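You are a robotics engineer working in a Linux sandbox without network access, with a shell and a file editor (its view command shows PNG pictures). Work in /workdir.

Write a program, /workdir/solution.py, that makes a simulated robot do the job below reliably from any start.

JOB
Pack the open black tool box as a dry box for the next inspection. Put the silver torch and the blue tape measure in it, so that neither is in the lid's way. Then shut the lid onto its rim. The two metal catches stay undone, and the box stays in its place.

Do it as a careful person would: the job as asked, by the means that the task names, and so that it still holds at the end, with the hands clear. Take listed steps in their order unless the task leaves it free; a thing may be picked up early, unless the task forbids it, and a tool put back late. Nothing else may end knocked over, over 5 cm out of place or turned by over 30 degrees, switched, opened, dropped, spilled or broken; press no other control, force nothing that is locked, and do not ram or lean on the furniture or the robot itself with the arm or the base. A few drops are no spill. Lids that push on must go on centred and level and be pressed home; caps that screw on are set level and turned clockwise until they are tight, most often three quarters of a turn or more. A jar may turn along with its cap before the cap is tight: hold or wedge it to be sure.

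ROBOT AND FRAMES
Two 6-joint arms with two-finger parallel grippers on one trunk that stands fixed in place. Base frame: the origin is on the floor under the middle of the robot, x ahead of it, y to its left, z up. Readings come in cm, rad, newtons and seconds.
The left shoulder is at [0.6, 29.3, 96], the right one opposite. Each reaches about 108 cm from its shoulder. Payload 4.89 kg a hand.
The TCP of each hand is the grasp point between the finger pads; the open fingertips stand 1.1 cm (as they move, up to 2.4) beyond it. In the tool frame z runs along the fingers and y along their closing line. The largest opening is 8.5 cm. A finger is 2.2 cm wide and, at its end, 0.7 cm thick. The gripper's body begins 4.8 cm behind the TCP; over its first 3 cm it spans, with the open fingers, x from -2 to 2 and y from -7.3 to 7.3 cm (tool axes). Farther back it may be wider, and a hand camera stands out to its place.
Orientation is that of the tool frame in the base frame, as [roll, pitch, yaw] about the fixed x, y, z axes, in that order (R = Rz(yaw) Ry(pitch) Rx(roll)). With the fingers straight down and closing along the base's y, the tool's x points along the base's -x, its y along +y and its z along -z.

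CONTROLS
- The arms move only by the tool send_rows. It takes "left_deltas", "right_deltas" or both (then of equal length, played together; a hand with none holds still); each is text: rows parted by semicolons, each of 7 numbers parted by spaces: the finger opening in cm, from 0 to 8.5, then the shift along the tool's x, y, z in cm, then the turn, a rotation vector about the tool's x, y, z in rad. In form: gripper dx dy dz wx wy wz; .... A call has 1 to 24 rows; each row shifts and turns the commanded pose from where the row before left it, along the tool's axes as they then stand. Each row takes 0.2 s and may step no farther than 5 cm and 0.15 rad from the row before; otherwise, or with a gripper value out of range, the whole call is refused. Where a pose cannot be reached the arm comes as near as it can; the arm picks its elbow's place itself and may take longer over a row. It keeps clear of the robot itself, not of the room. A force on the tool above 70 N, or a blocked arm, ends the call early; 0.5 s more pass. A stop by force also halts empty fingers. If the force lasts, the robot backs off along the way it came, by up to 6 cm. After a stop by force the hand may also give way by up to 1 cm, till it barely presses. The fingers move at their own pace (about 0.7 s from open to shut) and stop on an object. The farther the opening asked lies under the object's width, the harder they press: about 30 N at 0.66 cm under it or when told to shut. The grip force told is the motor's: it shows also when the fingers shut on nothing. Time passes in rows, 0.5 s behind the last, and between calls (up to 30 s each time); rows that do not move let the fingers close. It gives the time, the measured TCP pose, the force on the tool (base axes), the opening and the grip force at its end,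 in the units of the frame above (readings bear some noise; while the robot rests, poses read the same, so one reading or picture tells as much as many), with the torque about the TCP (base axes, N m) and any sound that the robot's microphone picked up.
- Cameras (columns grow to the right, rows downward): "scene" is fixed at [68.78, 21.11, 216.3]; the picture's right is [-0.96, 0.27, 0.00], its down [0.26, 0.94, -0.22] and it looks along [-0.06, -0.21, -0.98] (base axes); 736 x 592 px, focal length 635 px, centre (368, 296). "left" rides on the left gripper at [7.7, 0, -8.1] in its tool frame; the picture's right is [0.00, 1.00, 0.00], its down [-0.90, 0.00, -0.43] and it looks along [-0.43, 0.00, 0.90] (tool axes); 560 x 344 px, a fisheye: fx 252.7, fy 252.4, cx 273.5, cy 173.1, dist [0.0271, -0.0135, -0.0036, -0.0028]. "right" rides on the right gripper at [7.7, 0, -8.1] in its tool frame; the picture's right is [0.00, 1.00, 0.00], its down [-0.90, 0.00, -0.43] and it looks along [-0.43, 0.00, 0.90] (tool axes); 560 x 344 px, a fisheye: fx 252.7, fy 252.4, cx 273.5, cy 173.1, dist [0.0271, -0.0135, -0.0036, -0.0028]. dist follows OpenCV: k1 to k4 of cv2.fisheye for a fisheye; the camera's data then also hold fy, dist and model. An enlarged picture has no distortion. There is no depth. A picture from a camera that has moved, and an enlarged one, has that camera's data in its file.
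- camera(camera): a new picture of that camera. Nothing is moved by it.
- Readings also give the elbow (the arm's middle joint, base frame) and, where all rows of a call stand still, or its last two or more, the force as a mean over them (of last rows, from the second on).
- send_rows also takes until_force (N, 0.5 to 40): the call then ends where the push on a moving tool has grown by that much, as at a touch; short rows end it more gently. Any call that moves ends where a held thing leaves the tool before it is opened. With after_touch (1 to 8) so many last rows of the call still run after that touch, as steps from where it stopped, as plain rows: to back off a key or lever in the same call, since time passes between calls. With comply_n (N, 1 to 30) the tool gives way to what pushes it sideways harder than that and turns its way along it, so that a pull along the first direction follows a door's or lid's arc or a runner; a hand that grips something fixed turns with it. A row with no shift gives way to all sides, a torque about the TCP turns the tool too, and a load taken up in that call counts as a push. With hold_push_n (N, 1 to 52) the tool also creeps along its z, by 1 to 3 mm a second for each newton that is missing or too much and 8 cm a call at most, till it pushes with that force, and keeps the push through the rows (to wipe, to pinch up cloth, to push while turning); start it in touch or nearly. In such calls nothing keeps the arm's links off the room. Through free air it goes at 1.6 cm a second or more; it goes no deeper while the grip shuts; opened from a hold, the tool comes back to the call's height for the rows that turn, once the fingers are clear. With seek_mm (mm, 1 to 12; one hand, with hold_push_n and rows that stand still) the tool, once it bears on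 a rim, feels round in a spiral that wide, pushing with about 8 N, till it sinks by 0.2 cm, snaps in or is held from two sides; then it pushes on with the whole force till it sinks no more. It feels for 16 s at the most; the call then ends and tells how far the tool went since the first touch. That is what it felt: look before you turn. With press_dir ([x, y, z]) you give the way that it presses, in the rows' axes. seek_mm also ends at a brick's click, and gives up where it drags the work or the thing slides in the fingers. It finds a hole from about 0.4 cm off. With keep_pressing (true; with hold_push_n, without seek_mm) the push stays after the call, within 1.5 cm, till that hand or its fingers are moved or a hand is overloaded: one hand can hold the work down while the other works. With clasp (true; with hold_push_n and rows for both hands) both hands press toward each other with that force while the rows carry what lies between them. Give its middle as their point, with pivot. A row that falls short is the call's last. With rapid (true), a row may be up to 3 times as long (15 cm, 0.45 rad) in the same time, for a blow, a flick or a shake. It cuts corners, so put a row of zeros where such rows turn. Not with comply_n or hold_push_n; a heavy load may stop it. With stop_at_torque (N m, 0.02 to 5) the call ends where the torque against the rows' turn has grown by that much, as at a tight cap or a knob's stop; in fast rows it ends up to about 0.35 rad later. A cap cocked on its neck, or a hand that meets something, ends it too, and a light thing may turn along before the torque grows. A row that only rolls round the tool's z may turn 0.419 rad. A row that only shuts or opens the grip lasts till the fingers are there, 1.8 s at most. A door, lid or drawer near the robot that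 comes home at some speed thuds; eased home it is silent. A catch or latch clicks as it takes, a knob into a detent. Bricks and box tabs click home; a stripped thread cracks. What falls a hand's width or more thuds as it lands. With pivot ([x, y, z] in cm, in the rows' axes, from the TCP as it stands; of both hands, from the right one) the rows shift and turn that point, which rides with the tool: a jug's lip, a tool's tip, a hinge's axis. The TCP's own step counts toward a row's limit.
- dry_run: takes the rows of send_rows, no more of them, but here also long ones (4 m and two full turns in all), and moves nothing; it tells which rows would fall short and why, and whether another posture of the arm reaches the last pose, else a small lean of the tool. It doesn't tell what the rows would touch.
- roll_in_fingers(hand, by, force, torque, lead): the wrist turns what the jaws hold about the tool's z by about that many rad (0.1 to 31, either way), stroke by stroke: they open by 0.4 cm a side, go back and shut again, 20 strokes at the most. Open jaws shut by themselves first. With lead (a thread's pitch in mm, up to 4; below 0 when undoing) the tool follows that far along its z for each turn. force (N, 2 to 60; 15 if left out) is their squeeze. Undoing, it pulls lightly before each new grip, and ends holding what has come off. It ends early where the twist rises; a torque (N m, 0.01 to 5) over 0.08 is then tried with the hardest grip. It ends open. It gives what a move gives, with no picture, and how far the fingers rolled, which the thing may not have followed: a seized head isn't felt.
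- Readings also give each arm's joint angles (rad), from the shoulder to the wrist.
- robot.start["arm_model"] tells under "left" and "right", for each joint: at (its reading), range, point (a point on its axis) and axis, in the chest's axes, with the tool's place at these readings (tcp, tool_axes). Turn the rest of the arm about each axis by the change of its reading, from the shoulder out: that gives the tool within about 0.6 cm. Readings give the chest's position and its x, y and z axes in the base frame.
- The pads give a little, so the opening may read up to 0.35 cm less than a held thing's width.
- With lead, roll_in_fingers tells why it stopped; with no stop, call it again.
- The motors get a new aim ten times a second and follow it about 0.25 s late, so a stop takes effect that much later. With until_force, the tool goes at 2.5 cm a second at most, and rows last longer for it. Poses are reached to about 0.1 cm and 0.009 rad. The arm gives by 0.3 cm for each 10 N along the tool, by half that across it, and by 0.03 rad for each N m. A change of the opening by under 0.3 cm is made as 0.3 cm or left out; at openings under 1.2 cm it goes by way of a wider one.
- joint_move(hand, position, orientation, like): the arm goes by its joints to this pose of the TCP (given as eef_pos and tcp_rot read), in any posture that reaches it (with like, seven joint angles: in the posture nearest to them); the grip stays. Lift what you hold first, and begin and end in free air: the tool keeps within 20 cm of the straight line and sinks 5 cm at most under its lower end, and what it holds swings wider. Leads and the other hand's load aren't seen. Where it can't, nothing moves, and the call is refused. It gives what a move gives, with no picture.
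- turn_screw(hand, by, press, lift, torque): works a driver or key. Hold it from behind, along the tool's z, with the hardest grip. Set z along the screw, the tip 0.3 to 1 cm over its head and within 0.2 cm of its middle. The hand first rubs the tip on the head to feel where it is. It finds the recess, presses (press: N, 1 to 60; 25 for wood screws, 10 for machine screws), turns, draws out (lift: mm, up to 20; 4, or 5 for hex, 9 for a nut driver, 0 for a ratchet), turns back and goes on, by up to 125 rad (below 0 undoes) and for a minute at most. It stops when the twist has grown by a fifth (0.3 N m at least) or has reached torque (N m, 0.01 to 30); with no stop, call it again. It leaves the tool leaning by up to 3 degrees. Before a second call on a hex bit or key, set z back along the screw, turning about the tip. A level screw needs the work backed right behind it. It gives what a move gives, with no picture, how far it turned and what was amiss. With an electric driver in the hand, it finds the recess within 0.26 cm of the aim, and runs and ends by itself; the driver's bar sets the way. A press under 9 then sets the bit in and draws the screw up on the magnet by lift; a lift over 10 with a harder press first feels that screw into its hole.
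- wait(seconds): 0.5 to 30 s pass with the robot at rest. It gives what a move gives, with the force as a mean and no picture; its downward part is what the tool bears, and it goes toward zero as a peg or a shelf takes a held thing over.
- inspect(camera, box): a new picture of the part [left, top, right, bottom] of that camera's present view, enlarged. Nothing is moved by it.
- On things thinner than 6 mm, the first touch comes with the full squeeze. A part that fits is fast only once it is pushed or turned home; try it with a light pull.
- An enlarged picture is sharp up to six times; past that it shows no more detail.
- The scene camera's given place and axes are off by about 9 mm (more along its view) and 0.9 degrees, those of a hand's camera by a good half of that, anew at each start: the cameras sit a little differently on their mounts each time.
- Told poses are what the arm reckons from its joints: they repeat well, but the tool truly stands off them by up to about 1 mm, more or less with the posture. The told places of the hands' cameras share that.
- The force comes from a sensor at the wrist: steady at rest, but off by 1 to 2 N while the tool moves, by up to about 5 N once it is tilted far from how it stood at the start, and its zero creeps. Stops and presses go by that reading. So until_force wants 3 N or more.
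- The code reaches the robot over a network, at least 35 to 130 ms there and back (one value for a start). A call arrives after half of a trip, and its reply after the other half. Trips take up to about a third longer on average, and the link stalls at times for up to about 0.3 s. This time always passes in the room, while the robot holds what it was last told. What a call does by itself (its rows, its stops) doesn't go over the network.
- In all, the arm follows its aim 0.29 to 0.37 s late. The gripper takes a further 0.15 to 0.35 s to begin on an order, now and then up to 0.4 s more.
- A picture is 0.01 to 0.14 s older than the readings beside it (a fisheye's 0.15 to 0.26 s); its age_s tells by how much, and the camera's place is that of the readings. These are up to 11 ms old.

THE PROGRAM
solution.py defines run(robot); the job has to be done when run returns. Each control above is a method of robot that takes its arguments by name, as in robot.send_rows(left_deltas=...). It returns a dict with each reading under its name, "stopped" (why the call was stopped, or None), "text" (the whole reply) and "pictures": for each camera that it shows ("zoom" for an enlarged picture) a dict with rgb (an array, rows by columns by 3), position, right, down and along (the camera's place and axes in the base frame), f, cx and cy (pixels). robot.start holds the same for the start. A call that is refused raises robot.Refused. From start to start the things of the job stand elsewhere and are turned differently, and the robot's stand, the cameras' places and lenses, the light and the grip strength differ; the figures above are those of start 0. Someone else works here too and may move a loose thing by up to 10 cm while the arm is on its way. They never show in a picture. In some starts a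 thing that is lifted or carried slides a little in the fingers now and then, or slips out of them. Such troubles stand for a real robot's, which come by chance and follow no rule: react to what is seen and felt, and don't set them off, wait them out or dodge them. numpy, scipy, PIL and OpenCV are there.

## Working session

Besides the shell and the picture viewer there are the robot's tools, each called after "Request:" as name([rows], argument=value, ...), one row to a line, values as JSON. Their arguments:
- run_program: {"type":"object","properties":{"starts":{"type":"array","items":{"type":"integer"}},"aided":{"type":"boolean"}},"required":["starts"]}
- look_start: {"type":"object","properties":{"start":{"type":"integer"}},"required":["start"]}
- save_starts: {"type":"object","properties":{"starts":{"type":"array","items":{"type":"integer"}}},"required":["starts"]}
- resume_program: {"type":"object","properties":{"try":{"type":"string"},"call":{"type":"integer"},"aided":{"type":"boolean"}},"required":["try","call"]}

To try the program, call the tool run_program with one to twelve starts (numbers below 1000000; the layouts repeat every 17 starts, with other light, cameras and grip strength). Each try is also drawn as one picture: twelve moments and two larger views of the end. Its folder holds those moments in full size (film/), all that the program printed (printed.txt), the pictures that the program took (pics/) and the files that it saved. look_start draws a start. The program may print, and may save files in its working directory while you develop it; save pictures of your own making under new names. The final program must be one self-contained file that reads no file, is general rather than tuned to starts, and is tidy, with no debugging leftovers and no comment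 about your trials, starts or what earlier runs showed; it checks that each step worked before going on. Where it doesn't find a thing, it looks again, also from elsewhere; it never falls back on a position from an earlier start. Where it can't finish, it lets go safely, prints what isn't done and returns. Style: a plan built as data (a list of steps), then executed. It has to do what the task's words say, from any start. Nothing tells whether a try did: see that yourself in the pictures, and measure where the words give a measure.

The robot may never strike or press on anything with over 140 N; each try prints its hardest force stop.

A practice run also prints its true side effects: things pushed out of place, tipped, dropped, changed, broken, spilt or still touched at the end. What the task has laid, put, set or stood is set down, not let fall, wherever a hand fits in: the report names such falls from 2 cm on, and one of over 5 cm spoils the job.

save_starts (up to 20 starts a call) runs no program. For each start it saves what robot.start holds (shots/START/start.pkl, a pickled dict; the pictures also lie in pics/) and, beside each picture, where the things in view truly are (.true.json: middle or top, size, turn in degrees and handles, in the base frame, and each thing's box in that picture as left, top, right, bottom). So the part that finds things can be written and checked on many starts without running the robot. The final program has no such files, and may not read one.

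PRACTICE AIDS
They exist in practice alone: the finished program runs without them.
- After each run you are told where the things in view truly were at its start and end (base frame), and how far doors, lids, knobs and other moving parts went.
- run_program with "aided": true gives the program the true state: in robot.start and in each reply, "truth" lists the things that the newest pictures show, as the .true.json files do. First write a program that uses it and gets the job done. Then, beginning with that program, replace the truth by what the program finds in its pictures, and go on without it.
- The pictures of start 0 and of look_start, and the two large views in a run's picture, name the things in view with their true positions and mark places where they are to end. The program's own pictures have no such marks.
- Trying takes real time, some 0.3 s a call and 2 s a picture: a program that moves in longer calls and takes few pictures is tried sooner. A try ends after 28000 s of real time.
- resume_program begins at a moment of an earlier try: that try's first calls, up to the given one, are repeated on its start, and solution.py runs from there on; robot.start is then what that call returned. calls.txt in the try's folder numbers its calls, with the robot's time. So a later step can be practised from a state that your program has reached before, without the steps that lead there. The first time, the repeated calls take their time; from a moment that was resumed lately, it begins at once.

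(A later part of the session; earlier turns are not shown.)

```bash
cd /workdir; ls; ls src dev; wc -l src/*; cat src/00_head.py src/10_geometry.py src/20_shapes.py src/30_arm.py
```

```text
dev
pics
runs
shots
solution.py
src
start0
view
dev:
build.sh
common.py
kin0.py
lib.py
mini.py
pre.py
t1.py
t2.py
t3.py
t4.py
t5.py
t6.py
viz.py

src:
00_head.py
10_geometry.py
20_shapes.py
30_arm.py
40_room.py
50_grasp.py
55_lid.py
60_view.py
65_findbox.py
   21 src/00_head.py
   82 src/10_geometry.py
  122 src/20_shapes.py
   97 src/30_arm.py
  124 src/40_room.py
  100 src/50_grasp.py
  113 src/55_lid.py
  114 src/60_view.py
   98 src/65_findbox.py
  871 total
"""Pack the torch and the tape measure into the tool box and ease its lid shut.

Lengths are in cm and angles in rad. A pose is a 4x4 matrix in the robot's base frame.
"""

from dataclasses import dataclass

import cv2
import numpy as np
from scipy import ndimage
from scipy.sparse.csgraph import dijkstra
from scipy.spatial.transform import Rotation

SIDES = ("left", "right")
FULL_OPENING = 8.5


class Trouble(Exception):
    """A step cannot be finished."""


# ---------------------------------------------------------------- geometry

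UP = np.array([0.0, 0.0, 1.0])


def unit(v):
    v = np.asarray(v, float)
    return v / (np.linalg.norm(v, axis=-1, keepdims=True) + 1e-12)


def dot(a, b):
    return np.sum(a * b, axis=-1)


def turn(axis, angle):
    """Rotation matrices about an axis (or axes) by an angle (or angles)."""
    return Rotation.from_rotvec(unit(axis) * np.asarray(angle, float)[..., None]).as_matrix()


def frame(origin=(0, 0, 0), axes=np.eye(3)):
    """4x4 poses from origins and 3x3 axes; both may be stacks."""
    origin, axes = np.asarray(origin, float), np.asarray(axes, float)
    pose = np.zeros(np.broadcast_shapes(origin.shape[:-1], axes.shape[:-2]) + (4, 4))
    pose[..., :3, :3], pose[..., :3, 3], pose[..., 3, 3] = axes, origin, 1.0
    return pose


def standing(x, y, z, yaw):
    """The pose of something that stands level."""
    return frame(np.stack(np.broadcast_arrays(x, y, z), -1), turn(UP, yaw))


def yaw_of(pose):
    return np.arctan2(pose[1, 0], pose[0, 0])


def axes_from(z, x):
    """Right-handed axes with the given z, and with x as near as can be to the given x."""
    z = unit(z)
    x = unit(x - z * dot(x, z)[..., None])
    return np.stack([x, np.cross(z, x), np.broadcast_to(z, x.shape)], -1)


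def placed(pose, points):
    """Points of a frame (or of each frame of a stack) in the frame's parent."""
    return np.asarray(points, float) @ np.swapaxes(pose[..., :3, :3], -1, -2) + pose[..., None, :3, 3]


def carried(pose, balls):
    """The same for balls, given as x, y, z and radius."""
    centres = placed(pose, balls[..., :3])
    return np.concatenate([centres, np.broadcast_to(balls[..., 3:], centres.shape[:-1] + (1,))], -1)


def local(pose, points):
    return (points - pose[:3, 3]) @ pose[:3, :3]


def shifted(pose, by):
    return frame(pose[..., :3, 3] + by, pose[..., :3, :3])


def between(a, b, step=1.0, angle=0.05):
    """Evenly spaced poses on the straight way from a to b, both included."""
    spin = Rotation.from_matrix(a[:3, :3].T @ b[:3, :3]).as_rotvec()
    way = b[:3, 3] - a[:3, 3]
    count = int(np.ceil(max(np.linalg.norm(way) / step, np.linalg.norm(spin) / angle, 1)))
    part = np.linspace(0, 1, count + 1)[:, None]
    return frame(a[:3, 3] + part * way, a[:3, :3] @ Rotation.from_rotvec(part * spin).as_matrix())


def grid(*axes):
    """All combinations of the values given, one to a row."""
    return np.stack(np.meshgrid(*axes, indexing="ij"), -1).reshape(-1, len(axes)).astype(float)


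def block_distance(points, low, high):
    """Signed distance from points to an axis-parallel block."""
    out = np.maximum(np.subtract(low, points), np.subtract(points, high))
    return np.linalg.norm(np.maximum(out, 0), axis=-1) + np.minimum(out.max(-1), 0)


# ---------------------------------------------------------------- shapes of the things

# Box frame: origin under its middle, x along the hinge, y towards the hinge, z up.
# Lid frame: origin on the hinge, axes as those of the box while the lid is shut.
BOX_X, BOX_Y, BOX_Z = 20.0, 10.75, 12.3
WALL = 0.4
HINGE = np.array([0.0, 11.0, 12.4])
LID_OPEN = np.radians(105)
LID_FRONT, LID_DEPTH = -21.75, 5.2
TAB_FRONT, TAB_UNDER, TAB_TOP = -22.95, 0.25, 0.95
BAR = np.array([0.0, -11.0, 8.1])
BAR_WIDTH = 1.4
CATCH_X = 11.2


def lid_pose(box, angle):
    return box @ frame(HINGE, turn([-1, 0, 0], angle))


def body_distance(points):
    """Distance from points of the box frame to its walls and catches."""
    outer = block_distance(points, [-BOX_X, -BOX_Y, 0], [BOX_X, BOX_Y, BOX_Z])
    inner = block_distance(points, [WALL - BOX_X, WALL - BOX_Y, -99], [BOX_X - WALL, BOX_Y - WALL, 99])
    folded = np.concatenate([np.abs(points[..., :1]), points[..., 1:]], -1)
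    catch = block_distance(folded, [CATCH_X - 2.3, -15.7, 7.2], [CATCH_X + 2.3, -BOX_Y, 10.0])
    return np.minimum(np.maximum(outer, -inner), catch)


def lid_distance(points):
    """Distance from points of the lid frame to the lid with its tabs and handle."""
    outer = block_distance(points, [-BOX_X, LID_FRONT, 0], [BOX_X, -0.2, LID_DEPTH])
    inner = block_distance(points, [WALL - BOX_X, LID_FRONT + WALL, -99], [BOX_X - WALL, -0.6, LID_DEPTH - WALL])
    tabs = block_distance(points, [-13.6, TAB_FRONT, 0], [13.6, LID_FRONT, 1.2])
    handle = block_distance(points, [-7.5, BAR[1] - 0.7, LID_DEPTH], [7.5, BAR[1] + 0.7, BAR[2] + 0.7])
    return np.minimum(np.maximum(outer, -inner), np.minimum(tabs, handle))


def rounded_slab(half_x, half_y, radius, z, middle_y=0.0):
    """Corners of a level rectangle with rounded corners."""
    angle = np.linspace(0, np.pi / 2, 5)
    quarter = np.column_stack([half_x + radius * (np.cos(angle) - 1), half_y + radius * (np.sin(angle) - 1), 0 * angle])
    return np.vstack([quarter * [sx, sy, 0] for sx in (-1, 1) for sy in (-1, 1)]) + [0, middle_y, z]


def box_parts(box, angle, margin=0.0):
    """The box and its lid as two convex parts."""
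    x, y, corner, bevel = BOX_X + margin, BOX_Y + margin, 1.2, 0.5
    body = [rounded_slab(x, y, corner, z) for z in (0, BOX_Z + margin)]
    lid = [rounded_slab(x - inset, y - inset, corner - inset, z, -HINGE[1])
           for inset, z in ((0, -margin), (0, LID_DEPTH - bevel + margin), (bevel, LID_DEPTH + margin))]
    return [placed(box, np.vstack(body)), placed(lid_pose(box, angle), np.vstack(lid))]


def box_fittings(box, angle):
    """Roomy convex parts round the catches and the carry handle."""
    catches = [placed(box, grid([x - 3, x + 3], [-16.3, -BOX_Y], [6.8, 10.6])) for x in (-CATCH_X, CATCH_X)]
    return catches + [placed(lid_pose(box, angle), grid([-8, 8], [-12.3, -9.7], [LID_DEPTH, 9.3]))]


@dataclass
class Form:
    """One way in which a thing rests. Its frame lies under its middle, with z up; the jaws close along y."""

    balls: np.ndarray      # x, y, z and radius of the balls that fill it
    parts: list            # convex parts as (corners, whether the part has the thing's colour)
    colour: str
    holds: list            # points to put between the pads
    width: float           # across the jaws
    pitches: tuple         # leans of the hand about the jaws' closing line, in degrees
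    rolls: tuple           # leans of the hand about the thing's x, in degrees
    round: bool = False    # it keeps its pose when it is gripped with a roll


def ring(centre, radius, first, second):
    angle = np.linspace(0, 2 * np.pi, 16, endpoint=False)[:, None]
    return centre + radius * (np.cos(angle) * first + np.sin(angle) * second)


def torch_form():
    """The torch, lying with its head at +x. Its flanks mirror the bench, so only its core looks silver."""
    def axis(x):
        return np.array([x, 0, 1.93 + 0.055 * x])

    def radius(x):
        return np.interp(x, [2.6, 4.6], [1.5, 2.2])

    def core(*stations):
        return np.vstack([ring(axis(x) + 0.15 * radius(x) * UP, 0.7 * radius(x), [0, 1, 0], UP) for x in stations]), True

    balls = np.array([[*axis(x), radius(x) + 0.15] for x in (-7, -5, -3, -1, 1, 3, 5, 6.8)])
    return Form(balls, [core(-8.2, 2.6), core(2.6, 4.6, 8.2)], "silver", [axis(-2.0), axis(-4.0)], 3.0,
                (0, 15, -15, 30, -30, 45, -45, 55, -55), (0, 10, -10, 20, -20, 30, -30), round=True)


def tape_forms():
    """The tape measure standing on its sole, and lying on either cheek."""
    hub, x, y = np.array([-0.25, 0, 3.35]), np.array([1.0, 0, 0]), np.array([0, 1.0, 0])
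    case = np.vstack([ring(hub + side * y, 3.3, x, UP) for side in (-1.5, 1.5)] + [grid([0, 3.55], [-1.5, 1.5], [0, 2.5])])
    parts = [(case, False), (ring(hub + 3.45 * unit(0.85 * x + UP), 0.9, y, unit(x - 0.85 * UP)), True)]
    parts += [(np.vstack([ring(hub + side * k * y, 2.7, x, UP) for k in (1.55, 1.9)]), True) for side in (-1, 1)]
    balls = np.column_stack([grid([-1.7, 1.7], [0], [2.0, 4.8]), np.full(4, 2.15)])
    forms = [Form(balls, parts, "blue", [hub + 0.25 * UP], 3.9, (0, 15, -15, 30, -30, 45, -45, 60, -60), (0, 8, -8, 16, -16))]
    for side in (-1, 1):
        lying = frame([0, side * hub[2], 2.0], turn(x, side * np.pi / 2))
        forms.append(Form(carried(lying, balls), [(placed(lying, corners), blue) for corners, blue in parts], "blue",
                          [np.array([0, 0, 2.0])], 6.7, (0, 15, -15, 30, -30, 45, -45), (0,)))
    return forms


FORMS = {"torch": [torch_form()], "tape measure": tape_forms()}


@dataclass
class Sighting:
    form: Form
    pose: np.ndarray
    score: float = 0.0

    def balls(self):
        return carried(self.pose, self.form.balls)


# ---------------------------------------------------------------- the robot's body

FINGER_BALLS = 26
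HAND_BALLS = 52
CAMERA_IN_TOOL = frame([7.7, 0, -8.1], axes_from(np.array([-0.43, 0, 0.9]), np.array([0.0, 1, 0])))


def fingertip(opening):
    """How far the fingertips stand beyond the TCP."""
    return np.sqrt(5.7 ** 2 - (np.asarray(opening) / 2 - 0.6) ** 2) - 3.3


def hand_balls(opening):
    """Balls (x, y, z, radius) that fill the gripper, in the tool frame: fingers first, then the rest."""
    half, tip = np.asarray(opening, float) / 2, fingertip(opening)
    finger = [(x, half + 0.35, tip - 0.35, 0.35) for x in (-0.8, 0, 0.8)]
    finger += [(x, half + 0.65, tip - back, 0.65) for x in (-0.5, 0.5) for back in (1.3, 2.3, 3.3)]
    finger += [(x, half + y, tip - back, 1.0) for x in (-0.7, 0.7) for y, back in ((1.0, 4.5), (2.3, 5.1))]
    knee_y, knee_z = np.interp(half, [0, 2.5, 4.25], [5.6, 6.4, 6.3]), -6.5 - 0.6 * half
    links = [(0, (half + 2.4) * (1 - k) + knee_y * k, (tip - 5.1) * (1 - k) + knee_z * k, 0.95) for k in (0.35, 0.7, 1)]
    links += [(x, 0.6 * (half + 0.7) + 0.52, 0.6 * (tip - 4.4) - 3.2, 0.9) for x in (-1.1, 1.1)]
    links += [(0, 1.0, -6.8, 2.0), (0, 2.4, -8.8, 2.1), (0, 4.8, -8.5, 1.2), (-4.2, 0.8, -9.8, 1.7), (-4.2, 0.8, -11.5, 1.7)]
    trunk = [(8.1, 0, -10.3, 2.3), (5.3, 0, -12, 1.3)] + [(0, 0, z, 4.1) for z in (-12.3, -15, -18, -21)]
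    balls = [(x, s * y, z, r) for part in (finger, links) for s in (-1, 1) for x, y, z, r in part] + trunk
    return np.stack([np.stack(np.broadcast_arrays(half, *ball)[1:], -1) for ball in balls], -2)


class Arm:
    """Closed-form kinematics of one arm in its starting posture (elbow up); the right arm mirrors the left."""

    def __init__(self, side, start):
        model = start["arm_model"][side]
        point, axis = np.array(model["point"]), np.array(model["axis"])
        across = np.eye(3) - np.outer(axis[1], axis[1])
        self.side = side
        self.mirror = np.array([1.0, 1.0 if side == "left" else -1.0, 1.0])
        self.base = (point[0] + start["chest position"]) * self.mirror
        self.upper = np.linalg.norm(across @ (point[3] - point[1]))
        self.fore = np.linalg.norm(across @ (point[4] - point[3]))
        self.offset = abs((point[5] - point[0]) @ axis[1])
        link = (point[6] - point[5]) @ axis[5]
        self.link = abs(link)
        self.hand = np.linalg.norm(model["tcp"] - point[5] - link * axis[5])
        self.limits = np.delete(model["range"], 2, 0) + [0.1, -0.1]
        self.limits[2, 0] = 0.3               # the elbow never quite straight
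        self.limits[4] = 0.3, np.pi - 0.3     # the wrist clear of its singular postures

    def forward(self, joints):
        """The tool's poses and the balls that fill the arm's links."""
        q = np.moveaxis(np.asarray(joints, float)[..., None], -2, 0)
        out = np.concatenate([np.cos(q[0]), -np.sin(q[0]), 0 * q[0]], -1)
        side = np.cross(UP, out)

        def pitched(angle):
            return out * np.sin(angle) + UP * np.cos(angle)

        elbow = self.base + self.upper * pitched(q[1])
        wrist = elbow + self.fore * pitched(q[1] + q[2])
        link = pitched(q[1] + q[2] - q[3] + np.pi / 2)
        bend = wrist - self.offset * side
        centre = bend + self.link * link
        z = pitched(q[1] + q[2] - q[3] + np.pi) * np.sin(q[4]) - side * np.cos(q[4])
        x = np.cross(z, link) * np.sin(q[5]) - link * np.cos(q[5])
        balls = [(self.base + k * (elbow - self.base) - 13.8 * side, 6.3) for k in (0.4, 0.6, 0.8, 1)]
        balls += [(elbow - k * side, 6.3) for k in (0, 7)]
        balls += [(elbow + k * (wrist - elbow) - 0.7 * side, 4.4) for k in np.linspace(0.2, 0.9, 8)]
        balls += [(wrist - k * side, 4.8) for k in (-1.5, 2, 6)]
        balls += [(bend + k * link, 4.6) for k in (-2, 1.5, 5.5)]
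        balls += [(centre + k * z, 4.6) for k in (-2, 1)]
        balls = np.stack([np.concatenate([at * self.mirror, 0 * q[0] + r], -1) for at, r in balls], -2)
        return frame((centre + self.hand * z) * self.mirror, axes_from(z * self.mirror, x * self.mirror)), balls

    def inverse(self, poses):
        """Joint angles for tool poses; NaN where they are out of reach."""
        z, x = poses[..., :3, 2] * self.mirror, poses[..., :3, 0] * self.mirror
        centre = poses[..., :3, 3] * self.mirror - self.hand * z - self.base
        with np.errstate(invalid="ignore"):
            radius = np.hypot(centre[..., 0], centre[..., 1])
            q0 = -np.arctan2(centre[..., 1], centre[..., 0]) - np.arcsin(self.offset / radius)
            out = np.stack([np.cos(q0), -np.sin(q0), 0 * q0], -1)
            side = np.cross(UP, out)
            q4 = np.arccos(-dot(z, side))
            link = unit(np.cross(z, side))
            wrist = centre - self.link * link
            far, high = dot(wrist, out), wrist[..., 2]
            q2 = np.arccos((far ** 2 + high ** 2 - self.upper ** 2 - self.fore ** 2) / (2 * self.upper * self.fore))
        q1 = np.arctan2(far, high) - np.arctan2(self.fore * np.sin(q2), self.upper + self.fore * np.cos(q2))
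        q3 = q1 + q2 + np.pi / 2 - np.arctan2(dot(link, out), link[..., 2])
        q3 = (q3 + np.pi / 2) % (2 * np.pi) - np.pi / 2
        q5 = np.arctan2(dot(x, np.cross(z, link)), -dot(x, link))
        return np.stack([q0, q1, q2, q3, q4, q5], -1)

    def slack(self, joints):
        """How far the joints are from their limits; negative where a posture is not allowed."""
        return np.nan_to_num(np.minimum(joints - self.limits[:, 0], self.limits[:, 1] - joints).min(-1), nan=-1)
```

```bash
cd /workdir; cat src/40_room.py src/50_grasp.py src/55_lid.py
```

```text
# ---------------------------------------------------------------- free space and routes

CRUISE = 13.5     # above the bench: clear of the box's rim and of the things lying about


def squeeze(gap, least, ample):
    """Cost of a gap: none when ample, 1 when least, infinite below that."""
    return np.where(gap < least, np.inf, np.clip((ample - gap) / (ample - least), 0, 1) ** 2)


class Room:
    """What is known of the surroundings."""

    def __init__(self):
        self.box = None
        self.lid = LID_OPEN
        self.things = {}
        self.arms = {}
        self.clutter = None

    @property
    def bench(self):
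        return self.box[2, 3]

    def gap(self, balls, side, ignore=None, lid=None):
        """Clearance of each ball from the box, the lid, the job's things and the rest of the robot."""
        points = balls[..., :3]
        lid = lid_pose(self.box, self.lid if lid is None else lid)
        gap = np.minimum(body_distance(local(self.box, points)), lid_distance(placed(np.linalg.inv(lid), points)))
        gap = np.minimum(gap, np.hypot(points[..., 0], points[..., 1]) - 8)
        gap = np.minimum(gap, block_distance(points, [-15, -60, 0], [22, 60, 84]))
        others = [seen.balls() for name, seen in self.things.items() if name != ignore]
        others += [arm + [0, 0, 0, 4] for name, arm in self.arms.items() if name != side]
        for ball in np.vstack(others + [np.zeros((0, 4))]):
            gap = np.minimum(gap, np.sqrt(dot(points - ball[:3], points - ball[:3])) - ball[3])
        return gap - balls[..., 3]

    def height(self, balls):
        """Clearance of each ball over the bench, which begins well ahead of the shoulders."""
        return np.where(balls[..., 0] > 30, balls[..., 2] - balls[..., 3] - self.bench, 99.0)

    def crowding(self, balls):
        """How deep the balls come into the space that other things on the bench may fill."""
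        if self.clutter is None:
            return np.zeros(balls.shape[:-1])
        return np.maximum(1.0 + balls[..., 3] - self.clutter.distance(balls[..., :3]), 0)

    def strain(self, arm, ways, opening, load=None, ignore=None, lid=None, touching=False):
        """Cost of each way (ways x poses x 4 x 4) for the arm; infinite where it collides or cannot reach."""
        cost = np.full(len(ways), np.inf)
        joints = arm.inverse(ways)
        slack = arm.slack(joints).min(-1)
        fit = (slack > 0) & (np.abs(np.diff(np.nan_to_num(joints), axis=-2)).max((-1, -2), initial=0) < 1)
        if not fit.any():
            return cost
        links = arm.forward(joints[fit])[1]
        hand = carried(ways[fit], hand_balls(opening)[..., FINGER_BALLS * touching:, :])
        link_gap = np.minimum(self.gap(links, arm.side, ignore, lid), self.height(links) - 3).min((-1, -2))
        hand_gap = self.gap(hand, arm.side, ignore, lid).min((-1, -2))
        body_height = self.height(hand[..., FINGER_BALLS - HAND_BALLS:, :]).min((-1, -2))
        total = (squeeze(link_gap, 0.6, 4) + squeeze(hand_gap, 0.4, 2.5) + squeeze(body_height, 0.8, 2.5)
                 + 0.5 * squeeze(slack[fit], 0, 0.25)
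                 + 0.6 * self.crowding(hand).max((-1, -2)) + 0.6 * self.crowding(links).max((-1, -2)))
        if load is not None:
            load = np.broadcast_to(load, (len(ways),) + load.shape[-2:])[fit, None]
            total += squeeze(self.gap(carried(ways[fit], load), arm.side, ignore).min((-1, -2)), -0.4, 2.5)
        cost[fit] = total
        return cost

    def route(self, arm, start, goal, opening, load=None):
        """Tool poses along a free way between two postures, by a lazily checked road map; None if there is none."""
        tool = hand_balls(opening) if load is None else np.vstack([hand_balls(opening), load])

        def assess(joints):
            poses, links = arm.forward(joints)
            balls = np.concatenate([links, carried(poses, tool)], -2)
            low = self.height(balls)
            gap = np.minimum(self.gap(balls, arm.side).min(-1), low.min(-1) - CRUISE + 2.5)
            toll = 1 + 0.6 * np.clip(4.5 - gap, 0, 3)
            if load is not None:
                toll += self.fall_risk(poses[..., :3, 3])
            return gap, toll

        def postures(a, b):
            return np.linspace(a, b, int(np.abs(b - a) @ sway / 1.5) + 2)

        sway = np.array([70.0, 70, 50, 30, 25, 8])
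        ends = np.stack([start, goal])
        end_gaps = assess(ends)[0]
        random = np.random.default_rng(0)
        for count, spread in ((150, 0.25), (600, 0.45)):
            part = random.uniform(-0.1, 1.1, (count, 1))
            jitter = random.normal(0, spread, (count, 6)) * random.uniform(0.2, 1, (count, 1)) * [1, 1, 1, 1, 1, 0.7]
            nodes = start + part * (goal - start) + jitter
            nodes = nodes[arm.slack(nodes) > 0]
            nodes = np.vstack([ends, nodes[assess(nodes)[0] > 2.5]])
            tolls = assess(nodes)[1]
            length = np.linalg.norm((nodes[:, None] - nodes) * sway, axis=-1)
            cost, checked = length * np.minimum(tolls[:, None], tolls) + 8, set()
            for _ in range(400):
                total, before = dijkstra(cost, indices=0, return_predecessors=True)
                if not np.isfinite(total[1]):
                    break
                stops = [1]
                while stops[0] != 0:
                    stops.insert(0, before[stops[0]])
                legs = list(zip(stops, stops[1:]))
                if checked.issuperset(legs):
                    return arm.forward(np.vstack([postures(nodes[a], nodes[b]) for a, b in legs]))[0]
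                for a, b in set(legs) - checked:
                    joints = postures(nodes[a], nodes[b])
                    gap, toll = assess(joints)
                    from_ends = np.linalg.norm((joints[:, None] - ends) * sway, axis=-1)
                    needed = np.minimum((end_gaps - 0.2 + 0.08 * from_ends).min(-1), 2.0)
                    cost[a, b] = cost[b, a] = length[a, b] * toll.mean() + 8 if (gap > needed).all() else np.inf
                    checked.update({(a, b), (b, a)})
        return None

    def fall_risk(self, points):
        """Extra cost of carrying a thing high, or beyond the bench."""
        risk = np.maximum(points[..., 2] - self.bench - CRUISE - 8, 0) / 15
        return risk if self.clutter is None else risk + self.clutter.beyond_bench(points)


# ---------------------------------------------------------------- planning the moves

STANDOFF = 9.0
WAY_POSES = 4


def ways_out(poses, top):
    """Three ways from each pose up to a height: back then up, straight back, and straight up."""
    back = -poses[:, :3, 2]
    part = np.arange(1, WAY_POSES + 1)[:, None] / WAY_POSES
    ways = []
    for first, second in ((back, 0 * back + UP), (back, back), (0 * back + UP, 0 * back + UP)):
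        near = STANDOFF * first[:, None]
        rest = np.maximum(top - poses[:, 2, 3] - near[:, 0, 2], 0.1) / np.maximum(second[:, 2], 0.2)
        offsets = np.concatenate([0 * near, part * near, near + part * (rest[:, None] * second)[:, None]], 1)
        ways.append(shifted(poses[:, None], offsets))
    return np.stack(ways, 1)


def grips(form, opening):
    """Tool poses in the thing's frame, with the thing's pose in the tool frame and a cost for each."""
    found = []
    for number, hold in enumerate(form.holds):
        for pitch, roll, flip in grid(np.radians(form.pitches), np.radians(form.rolls), [0, np.pi]):
            square = turn([0, 1, 0], pitch) @ np.diag([-1.0, 1, -1]) @ turn(UP, flip)
            axes = turn([1, 0, 0], roll) @ square
            corners = np.vstack([grid([-1.1, 1.1], [-w / 2 - 0.7, w / 2 + 0.7], [fingertip(w)])
                                 for w in (form.width, opening)])
            lowest = hold[2] + (corners @ axes.T)[:, 2].min()
            back = max(fingertip(form.width) - 1.7, (0.3 - lowest) / -axes[2, 2])
            cover = fingertip(form.width) - back
            if cover < 0.25:
                continue
            tool = frame(hold - back * axes[:, 2], axes)
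            held = np.linalg.inv(tool if form.round else frame(hold - back * square[:, 2], square))
            cost = (0.35 * pitch ** 2 + (1.5 if form.round else 8) * roll ** 2 + 0.5 * number
                    + 0.8 * max(1.2 - cover, 0) ** 2)
            found.append((tool, held, cost))
    return [np.array(column) for column in zip(*found)]


@dataclass
class Reach:
    """A way for one hand between a contact pose (first) and free air (last)."""

    side: str
    way: np.ndarray
    opening: float
    held: np.ndarray      # the thing's pose in the tool frame
    cost: float


def plan_drop_off(room, arm, name, form, held):
    """The best way to set a held thing down inside the box, or None."""
    spots = grid(np.linspace(-15, 15, 11), [-4.5, -2, 0, 2, 4.5], np.radians(np.arange(0, 360, 15)))
    rests = frame(spots * [1, 1, 0] + WALL * UP, turn(UP, spots[:, 2]))
    balls = carried(rests, form.balls)
    spare = ([BOX_X - WALL, BOX_Y - WALL] - np.abs(balls[..., :2]) - balls[..., 3:]).min((-1, -2))
    rests, spare = room.box @ rests[spare > 1.5], spare[spare > 1.5]
    own_half = np.tanh(0.15 * (rests[:, :2, 3] - room.box[:2, 3]) @ room.box[:2, 0])
    away = own_half * np.sign(room.box[1, 0] or 1) * arm.mirror[1]
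    wish = 0.6 * squeeze(spare, 1.5, 4.5) + 0.25 * (1 - np.abs(own_half)) - 0.1 * away * abs(room.box[1, 0])
    ways = ways_out(rests @ np.linalg.inv(held), room.bench + CRUISE + 7)
    load, opening = carried(held, form.balls), min(form.width + 1.8, FULL_OPENING)
    first = room.strain(arm, ways[:, 0, :1], opening, load, name) + wish
    best = np.argsort(first)[:80]
    ways, wish = ways[best].reshape(-1, *ways.shape[2:]), np.repeat(wish[best], ways.shape[1])
    cost = room.strain(arm, ways, opening, load, name) + wish
    pick = np.argmin(cost)
    return Reach(arm.side, ways[pick], opening, held, cost[pick]) if np.isfinite(cost[pick]) else None


def plan_pick_up(room, arms, name, near=None):
    """The best grip on a thing that also lets the hand set it down in the box; `near` favours a hand's pose."""
    seen, options = room.things[name], []
    for spare, penalty in ((2.6, 0), (1.4, 0.6)):
        opening = min(seen.form.width + spare, FULL_OPENING)
        tools, helds, wishes = grips(seen.form, opening)
        all_ways = ways_out(seen.pose @ tools, room.bench + CRUISE + 7)
        for arm in arms.values():
            cost = np.stack([room.strain(arm, ways, opening, carried(helds, seen.form.balls), name)
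                             for ways in np.swapaxes(all_ways, 0, 1)], 1) + [0, 0.03, 0.06]
            rolled = np.abs((seen.pose @ tools)[:, 2, 1]) > 0.05
            cost[rolled, 2] = np.inf
            total = cost.min(1) + wishes + penalty
            if near is not None:
                alike = np.trace((seen.pose @ tools)[:, :3, :3] @ near[1][:3, :3].T, axis1=1, axis2=2)
                total += 0.4 * ((arm.side != near[0]) | (alike < 2.96))
            options += [Reach(arm.side, all_ways[i, cost[i].argmin()], opening, helds[i], total[i])
                        for i in np.flatnonzero(np.isfinite(total))]
    best, best_cost = None, np.inf
    for tried, option in enumerate(sorted(options, key=lambda reach: reach.cost)):
        if option.cost + 0.15 > best_cost or (best is not None and tried > 25):
            break
        drop = plan_drop_off(room, arms[option.side], name, seen.form, option.held)
        if drop is not None and option.cost + drop.cost < best_cost:
            best, best_cost = option, option.cost + drop.cost
    return best


@dataclass
class Stretch:
    """Part of a way to shut the lid: tool poses, with the finger opening and the lid's angle at each."""

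    kind: str
    poses: np.ndarray
    openings: np.ndarray
    angles: np.ndarray


def straight(kind, a, b, opening, angle):
    poses = between(a, b, 1.5)
    return Stretch(kind, poses, np.full(len(poses), float(opening)), np.full(len(poses), float(angle)))


def handle_way(box, lean, flip, first, last, along):
    """Pinch the carry handle and follow its arc; `first` and `last` are the hand's pitch about the bar."""
    angles = np.linspace(LID_OPEN, 0, 36)
    pitch = np.linspace(first, last, len(angles))
    axes = turn([1, 0, 0], pitch) @ turn([0, 1, 0], lean) @ np.diag([-1.0, 1, -1]) @ turn(UP, flip)
    opening = BAR_WIDTH + 2.0
    corners = grid([-1.1, 1.1], [-opening / 2 - 0.7, opening / 2 + 0.7], [0])
    room_under = BAR[2] - LID_DEPTH - 0.4 + (corners @ np.swapaxes(axes, -1, -2))[..., 2].min(-1)
    cover = min(1.4, (room_under / -axes[:, 2, 2]).min())
    if cover < 0.8:
        return None
    poses = lid_pose(box, angles) @ frame(BAR + [along, 0, 0] + (cover - fingertip(BAR_WIDTH)) * axes[..., 2], axes)
    outside = shifted(poses[-1], -6 * poses[-1, :3, 2])
    return [straight("reach", shifted(poses[0], -7 * poses[0, :3, 2]), poses[0], opening, LID_OPEN),
            Stretch("pinch", poses[[0, 0]], np.array([opening, 0]), angles[[0, 0]]),
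            Stretch("swing", poses[:-3], 0 * angles[:-3], angles[:-3]),
            Stretch("land", poses[-4:], 0 * angles[-4:], angles[-4:]),
            Stretch("release", poses[[-1, -1]], np.array([0, opening]), angles[[-1, -1]]),
            straight("leave", poses[-1], outside, opening, 0)]


def tab_way(box, lean, flip, first, last):
    """Hook the lid's tab with one finger, pull it past its balance, and let it ride down on the other.

    The pitch is the fingers' angle to the lid's plane, positive from the lid's inner side.
    """
    def hooked(pitch, opening, play):
        """Where the lower fingertip is while the upper one lies behind the tab."""
        z, y = np.array([np.cos(pitch), np.sin(pitch)]), np.array([-np.sin(pitch), np.cos(pitch)])
        return [TAB_FRONT, TAB_TOP] + z * (LID_FRONT - 0.3 - TAB_FRONT) / z[0] + (play - opening) * y

    def bearing(pitch, tip):
        """Where the lower fingertip is while the lid rests on its pad."""
        return tip, min(TAB_UNDER + (tip - TAB_FRONT) * np.tan(pitch), max(tip - LID_FRONT - WALL, 0) * np.tan(pitch))

    def stretch(kind, keys, count):
        keys = np.array(keys)
        part = np.linspace(0, len(keys) - 1, count * (len(keys) - 1) + 1)
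        angle, pitch, opening, y, z = (np.interp(part, np.arange(len(keys)), column) for column in keys.T)
        square = turn([1, 0, 0], pitch) @ axes_from(np.array([0.0, 1, 0]), np.array([-1.0, 0, 0]))
        axes = square @ turn([0, 1, 0], lean)
        tip = np.stack([0 * y, y, z], -1) - 1.1 * abs(np.sin(lean)) * square[..., 2]
        tcp = tip + opening[:, None] / 2 * square[..., 1] - fingertip(opening)[:, None] * axes[..., 2]
        return Stretch(kind, lid_pose(box, angle) @ frame(tcp, axes @ turn(UP, flip)), opening, angle)

    degree, narrow, wide = np.pi / 180, 2.7, 7.5
    under_rim, under_tab = LID_FRONT + 0.8, LID_FRONT - 0.35
    entered = (LID_OPEN, first, 4.0, *hooked(first, 4.0, 1.0))
    behind = (LID_OPEN, first, narrow, *hooked(first, narrow, 0))
    tipping = (70 * degree, 28 * degree, narrow, *hooked(28 * degree, narrow, 0))
    caught = (55 * degree, 22 * degree, narrow, *bearing(22 * degree, under_rim))
    opened = (47 * degree, 18 * degree, wide, *bearing(18 * degree, under_rim))
    low = (13 * degree, last, wide, *bearing(last, under_rim))
    by_tab = (8 * degree, last, wide, *bearing(last, under_tab))
    shut = (0, last, wide, *bearing(last, under_tab))
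    free = np.subtract(shut, (0, 0, 0, 0, 0.7))
    hook, land = stretch("hook", [entered, behind], 3), stretch("land", [by_tab, shut, free], 3)
    outside = shifted(land.poses[-1], -4 * land.poses[-1, :3, 2])
    return [straight("reach", shifted(hook.poses[0], -7 * hook.poses[0, :3, 2]), hook.poses[0], 4.0, LID_OPEN),
            hook, stretch("swing", [behind, tipping, caught, opened, low, by_tab], 10), land,
            straight("leave", land.poses[-1], outside, wide, 0),
            straight("leave", outside, shifted(outside, 8 * UP - 2 * outside[:3, 2]), wide, 0)]


def lid_options():
    """The ways to shut the lid, each as a function, its arguments and how much it is disliked."""
    options = []
    for flip in (0, np.pi):
        for lean, first, last, along in grid(np.radians([0, 20, -20, 40, -40, 55, -55]), np.radians([-30, -15, 0, 15, 30]),
                                             np.radians([-30, -15, 0, 15, 30]), [-2.5, 2.5]):
            dislike = 0.3 * lean ** 2 + 0.3 * (first ** 2 + last ** 2) + 0.5 * abs(first - last)
            options.append((handle_way, (lean, flip, first, last, along), dislike))
        for lean, first, last in grid(np.radians([0, 15, -15, 30, -30, 42, -42]), np.radians([35, 45, 55, 62]),
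                                      np.radians([-12, -22, -32])):
            dislike = 0.3 + 1.2 * lean ** 2 + 1.5 * (first - 0.8) ** 2 + (last + 0.38) ** 2
            options.append((tab_way, (lean, flip, first, last), dislike))
    return sorted(options, key=lambda option: option[2])


def plan_lid(room, arms):
    """The best hand and way to shut the lid, as (side, function of the box's pose); None if there is none."""
    best, best_cost = None, np.inf
    for make, arguments, dislike in lid_options():
        if dislike >= best_cost:
            break
        way = make(room.box, *arguments)
        if way is None:
            continue
        poses, openings, angles = (np.concatenate([getattr(part, key) for part in way])
                                   for key in ("poses", "openings", "angles"))
        for arm in arms.values():
            cost = dislike + room.strain(arm, poses[None], openings, lid=angles, touching=True)[0]
            if cost < best_cost:
                best, best_cost = (arm.side, make, arguments), cost
    plan_lid.cost = best_cost
    return best
```

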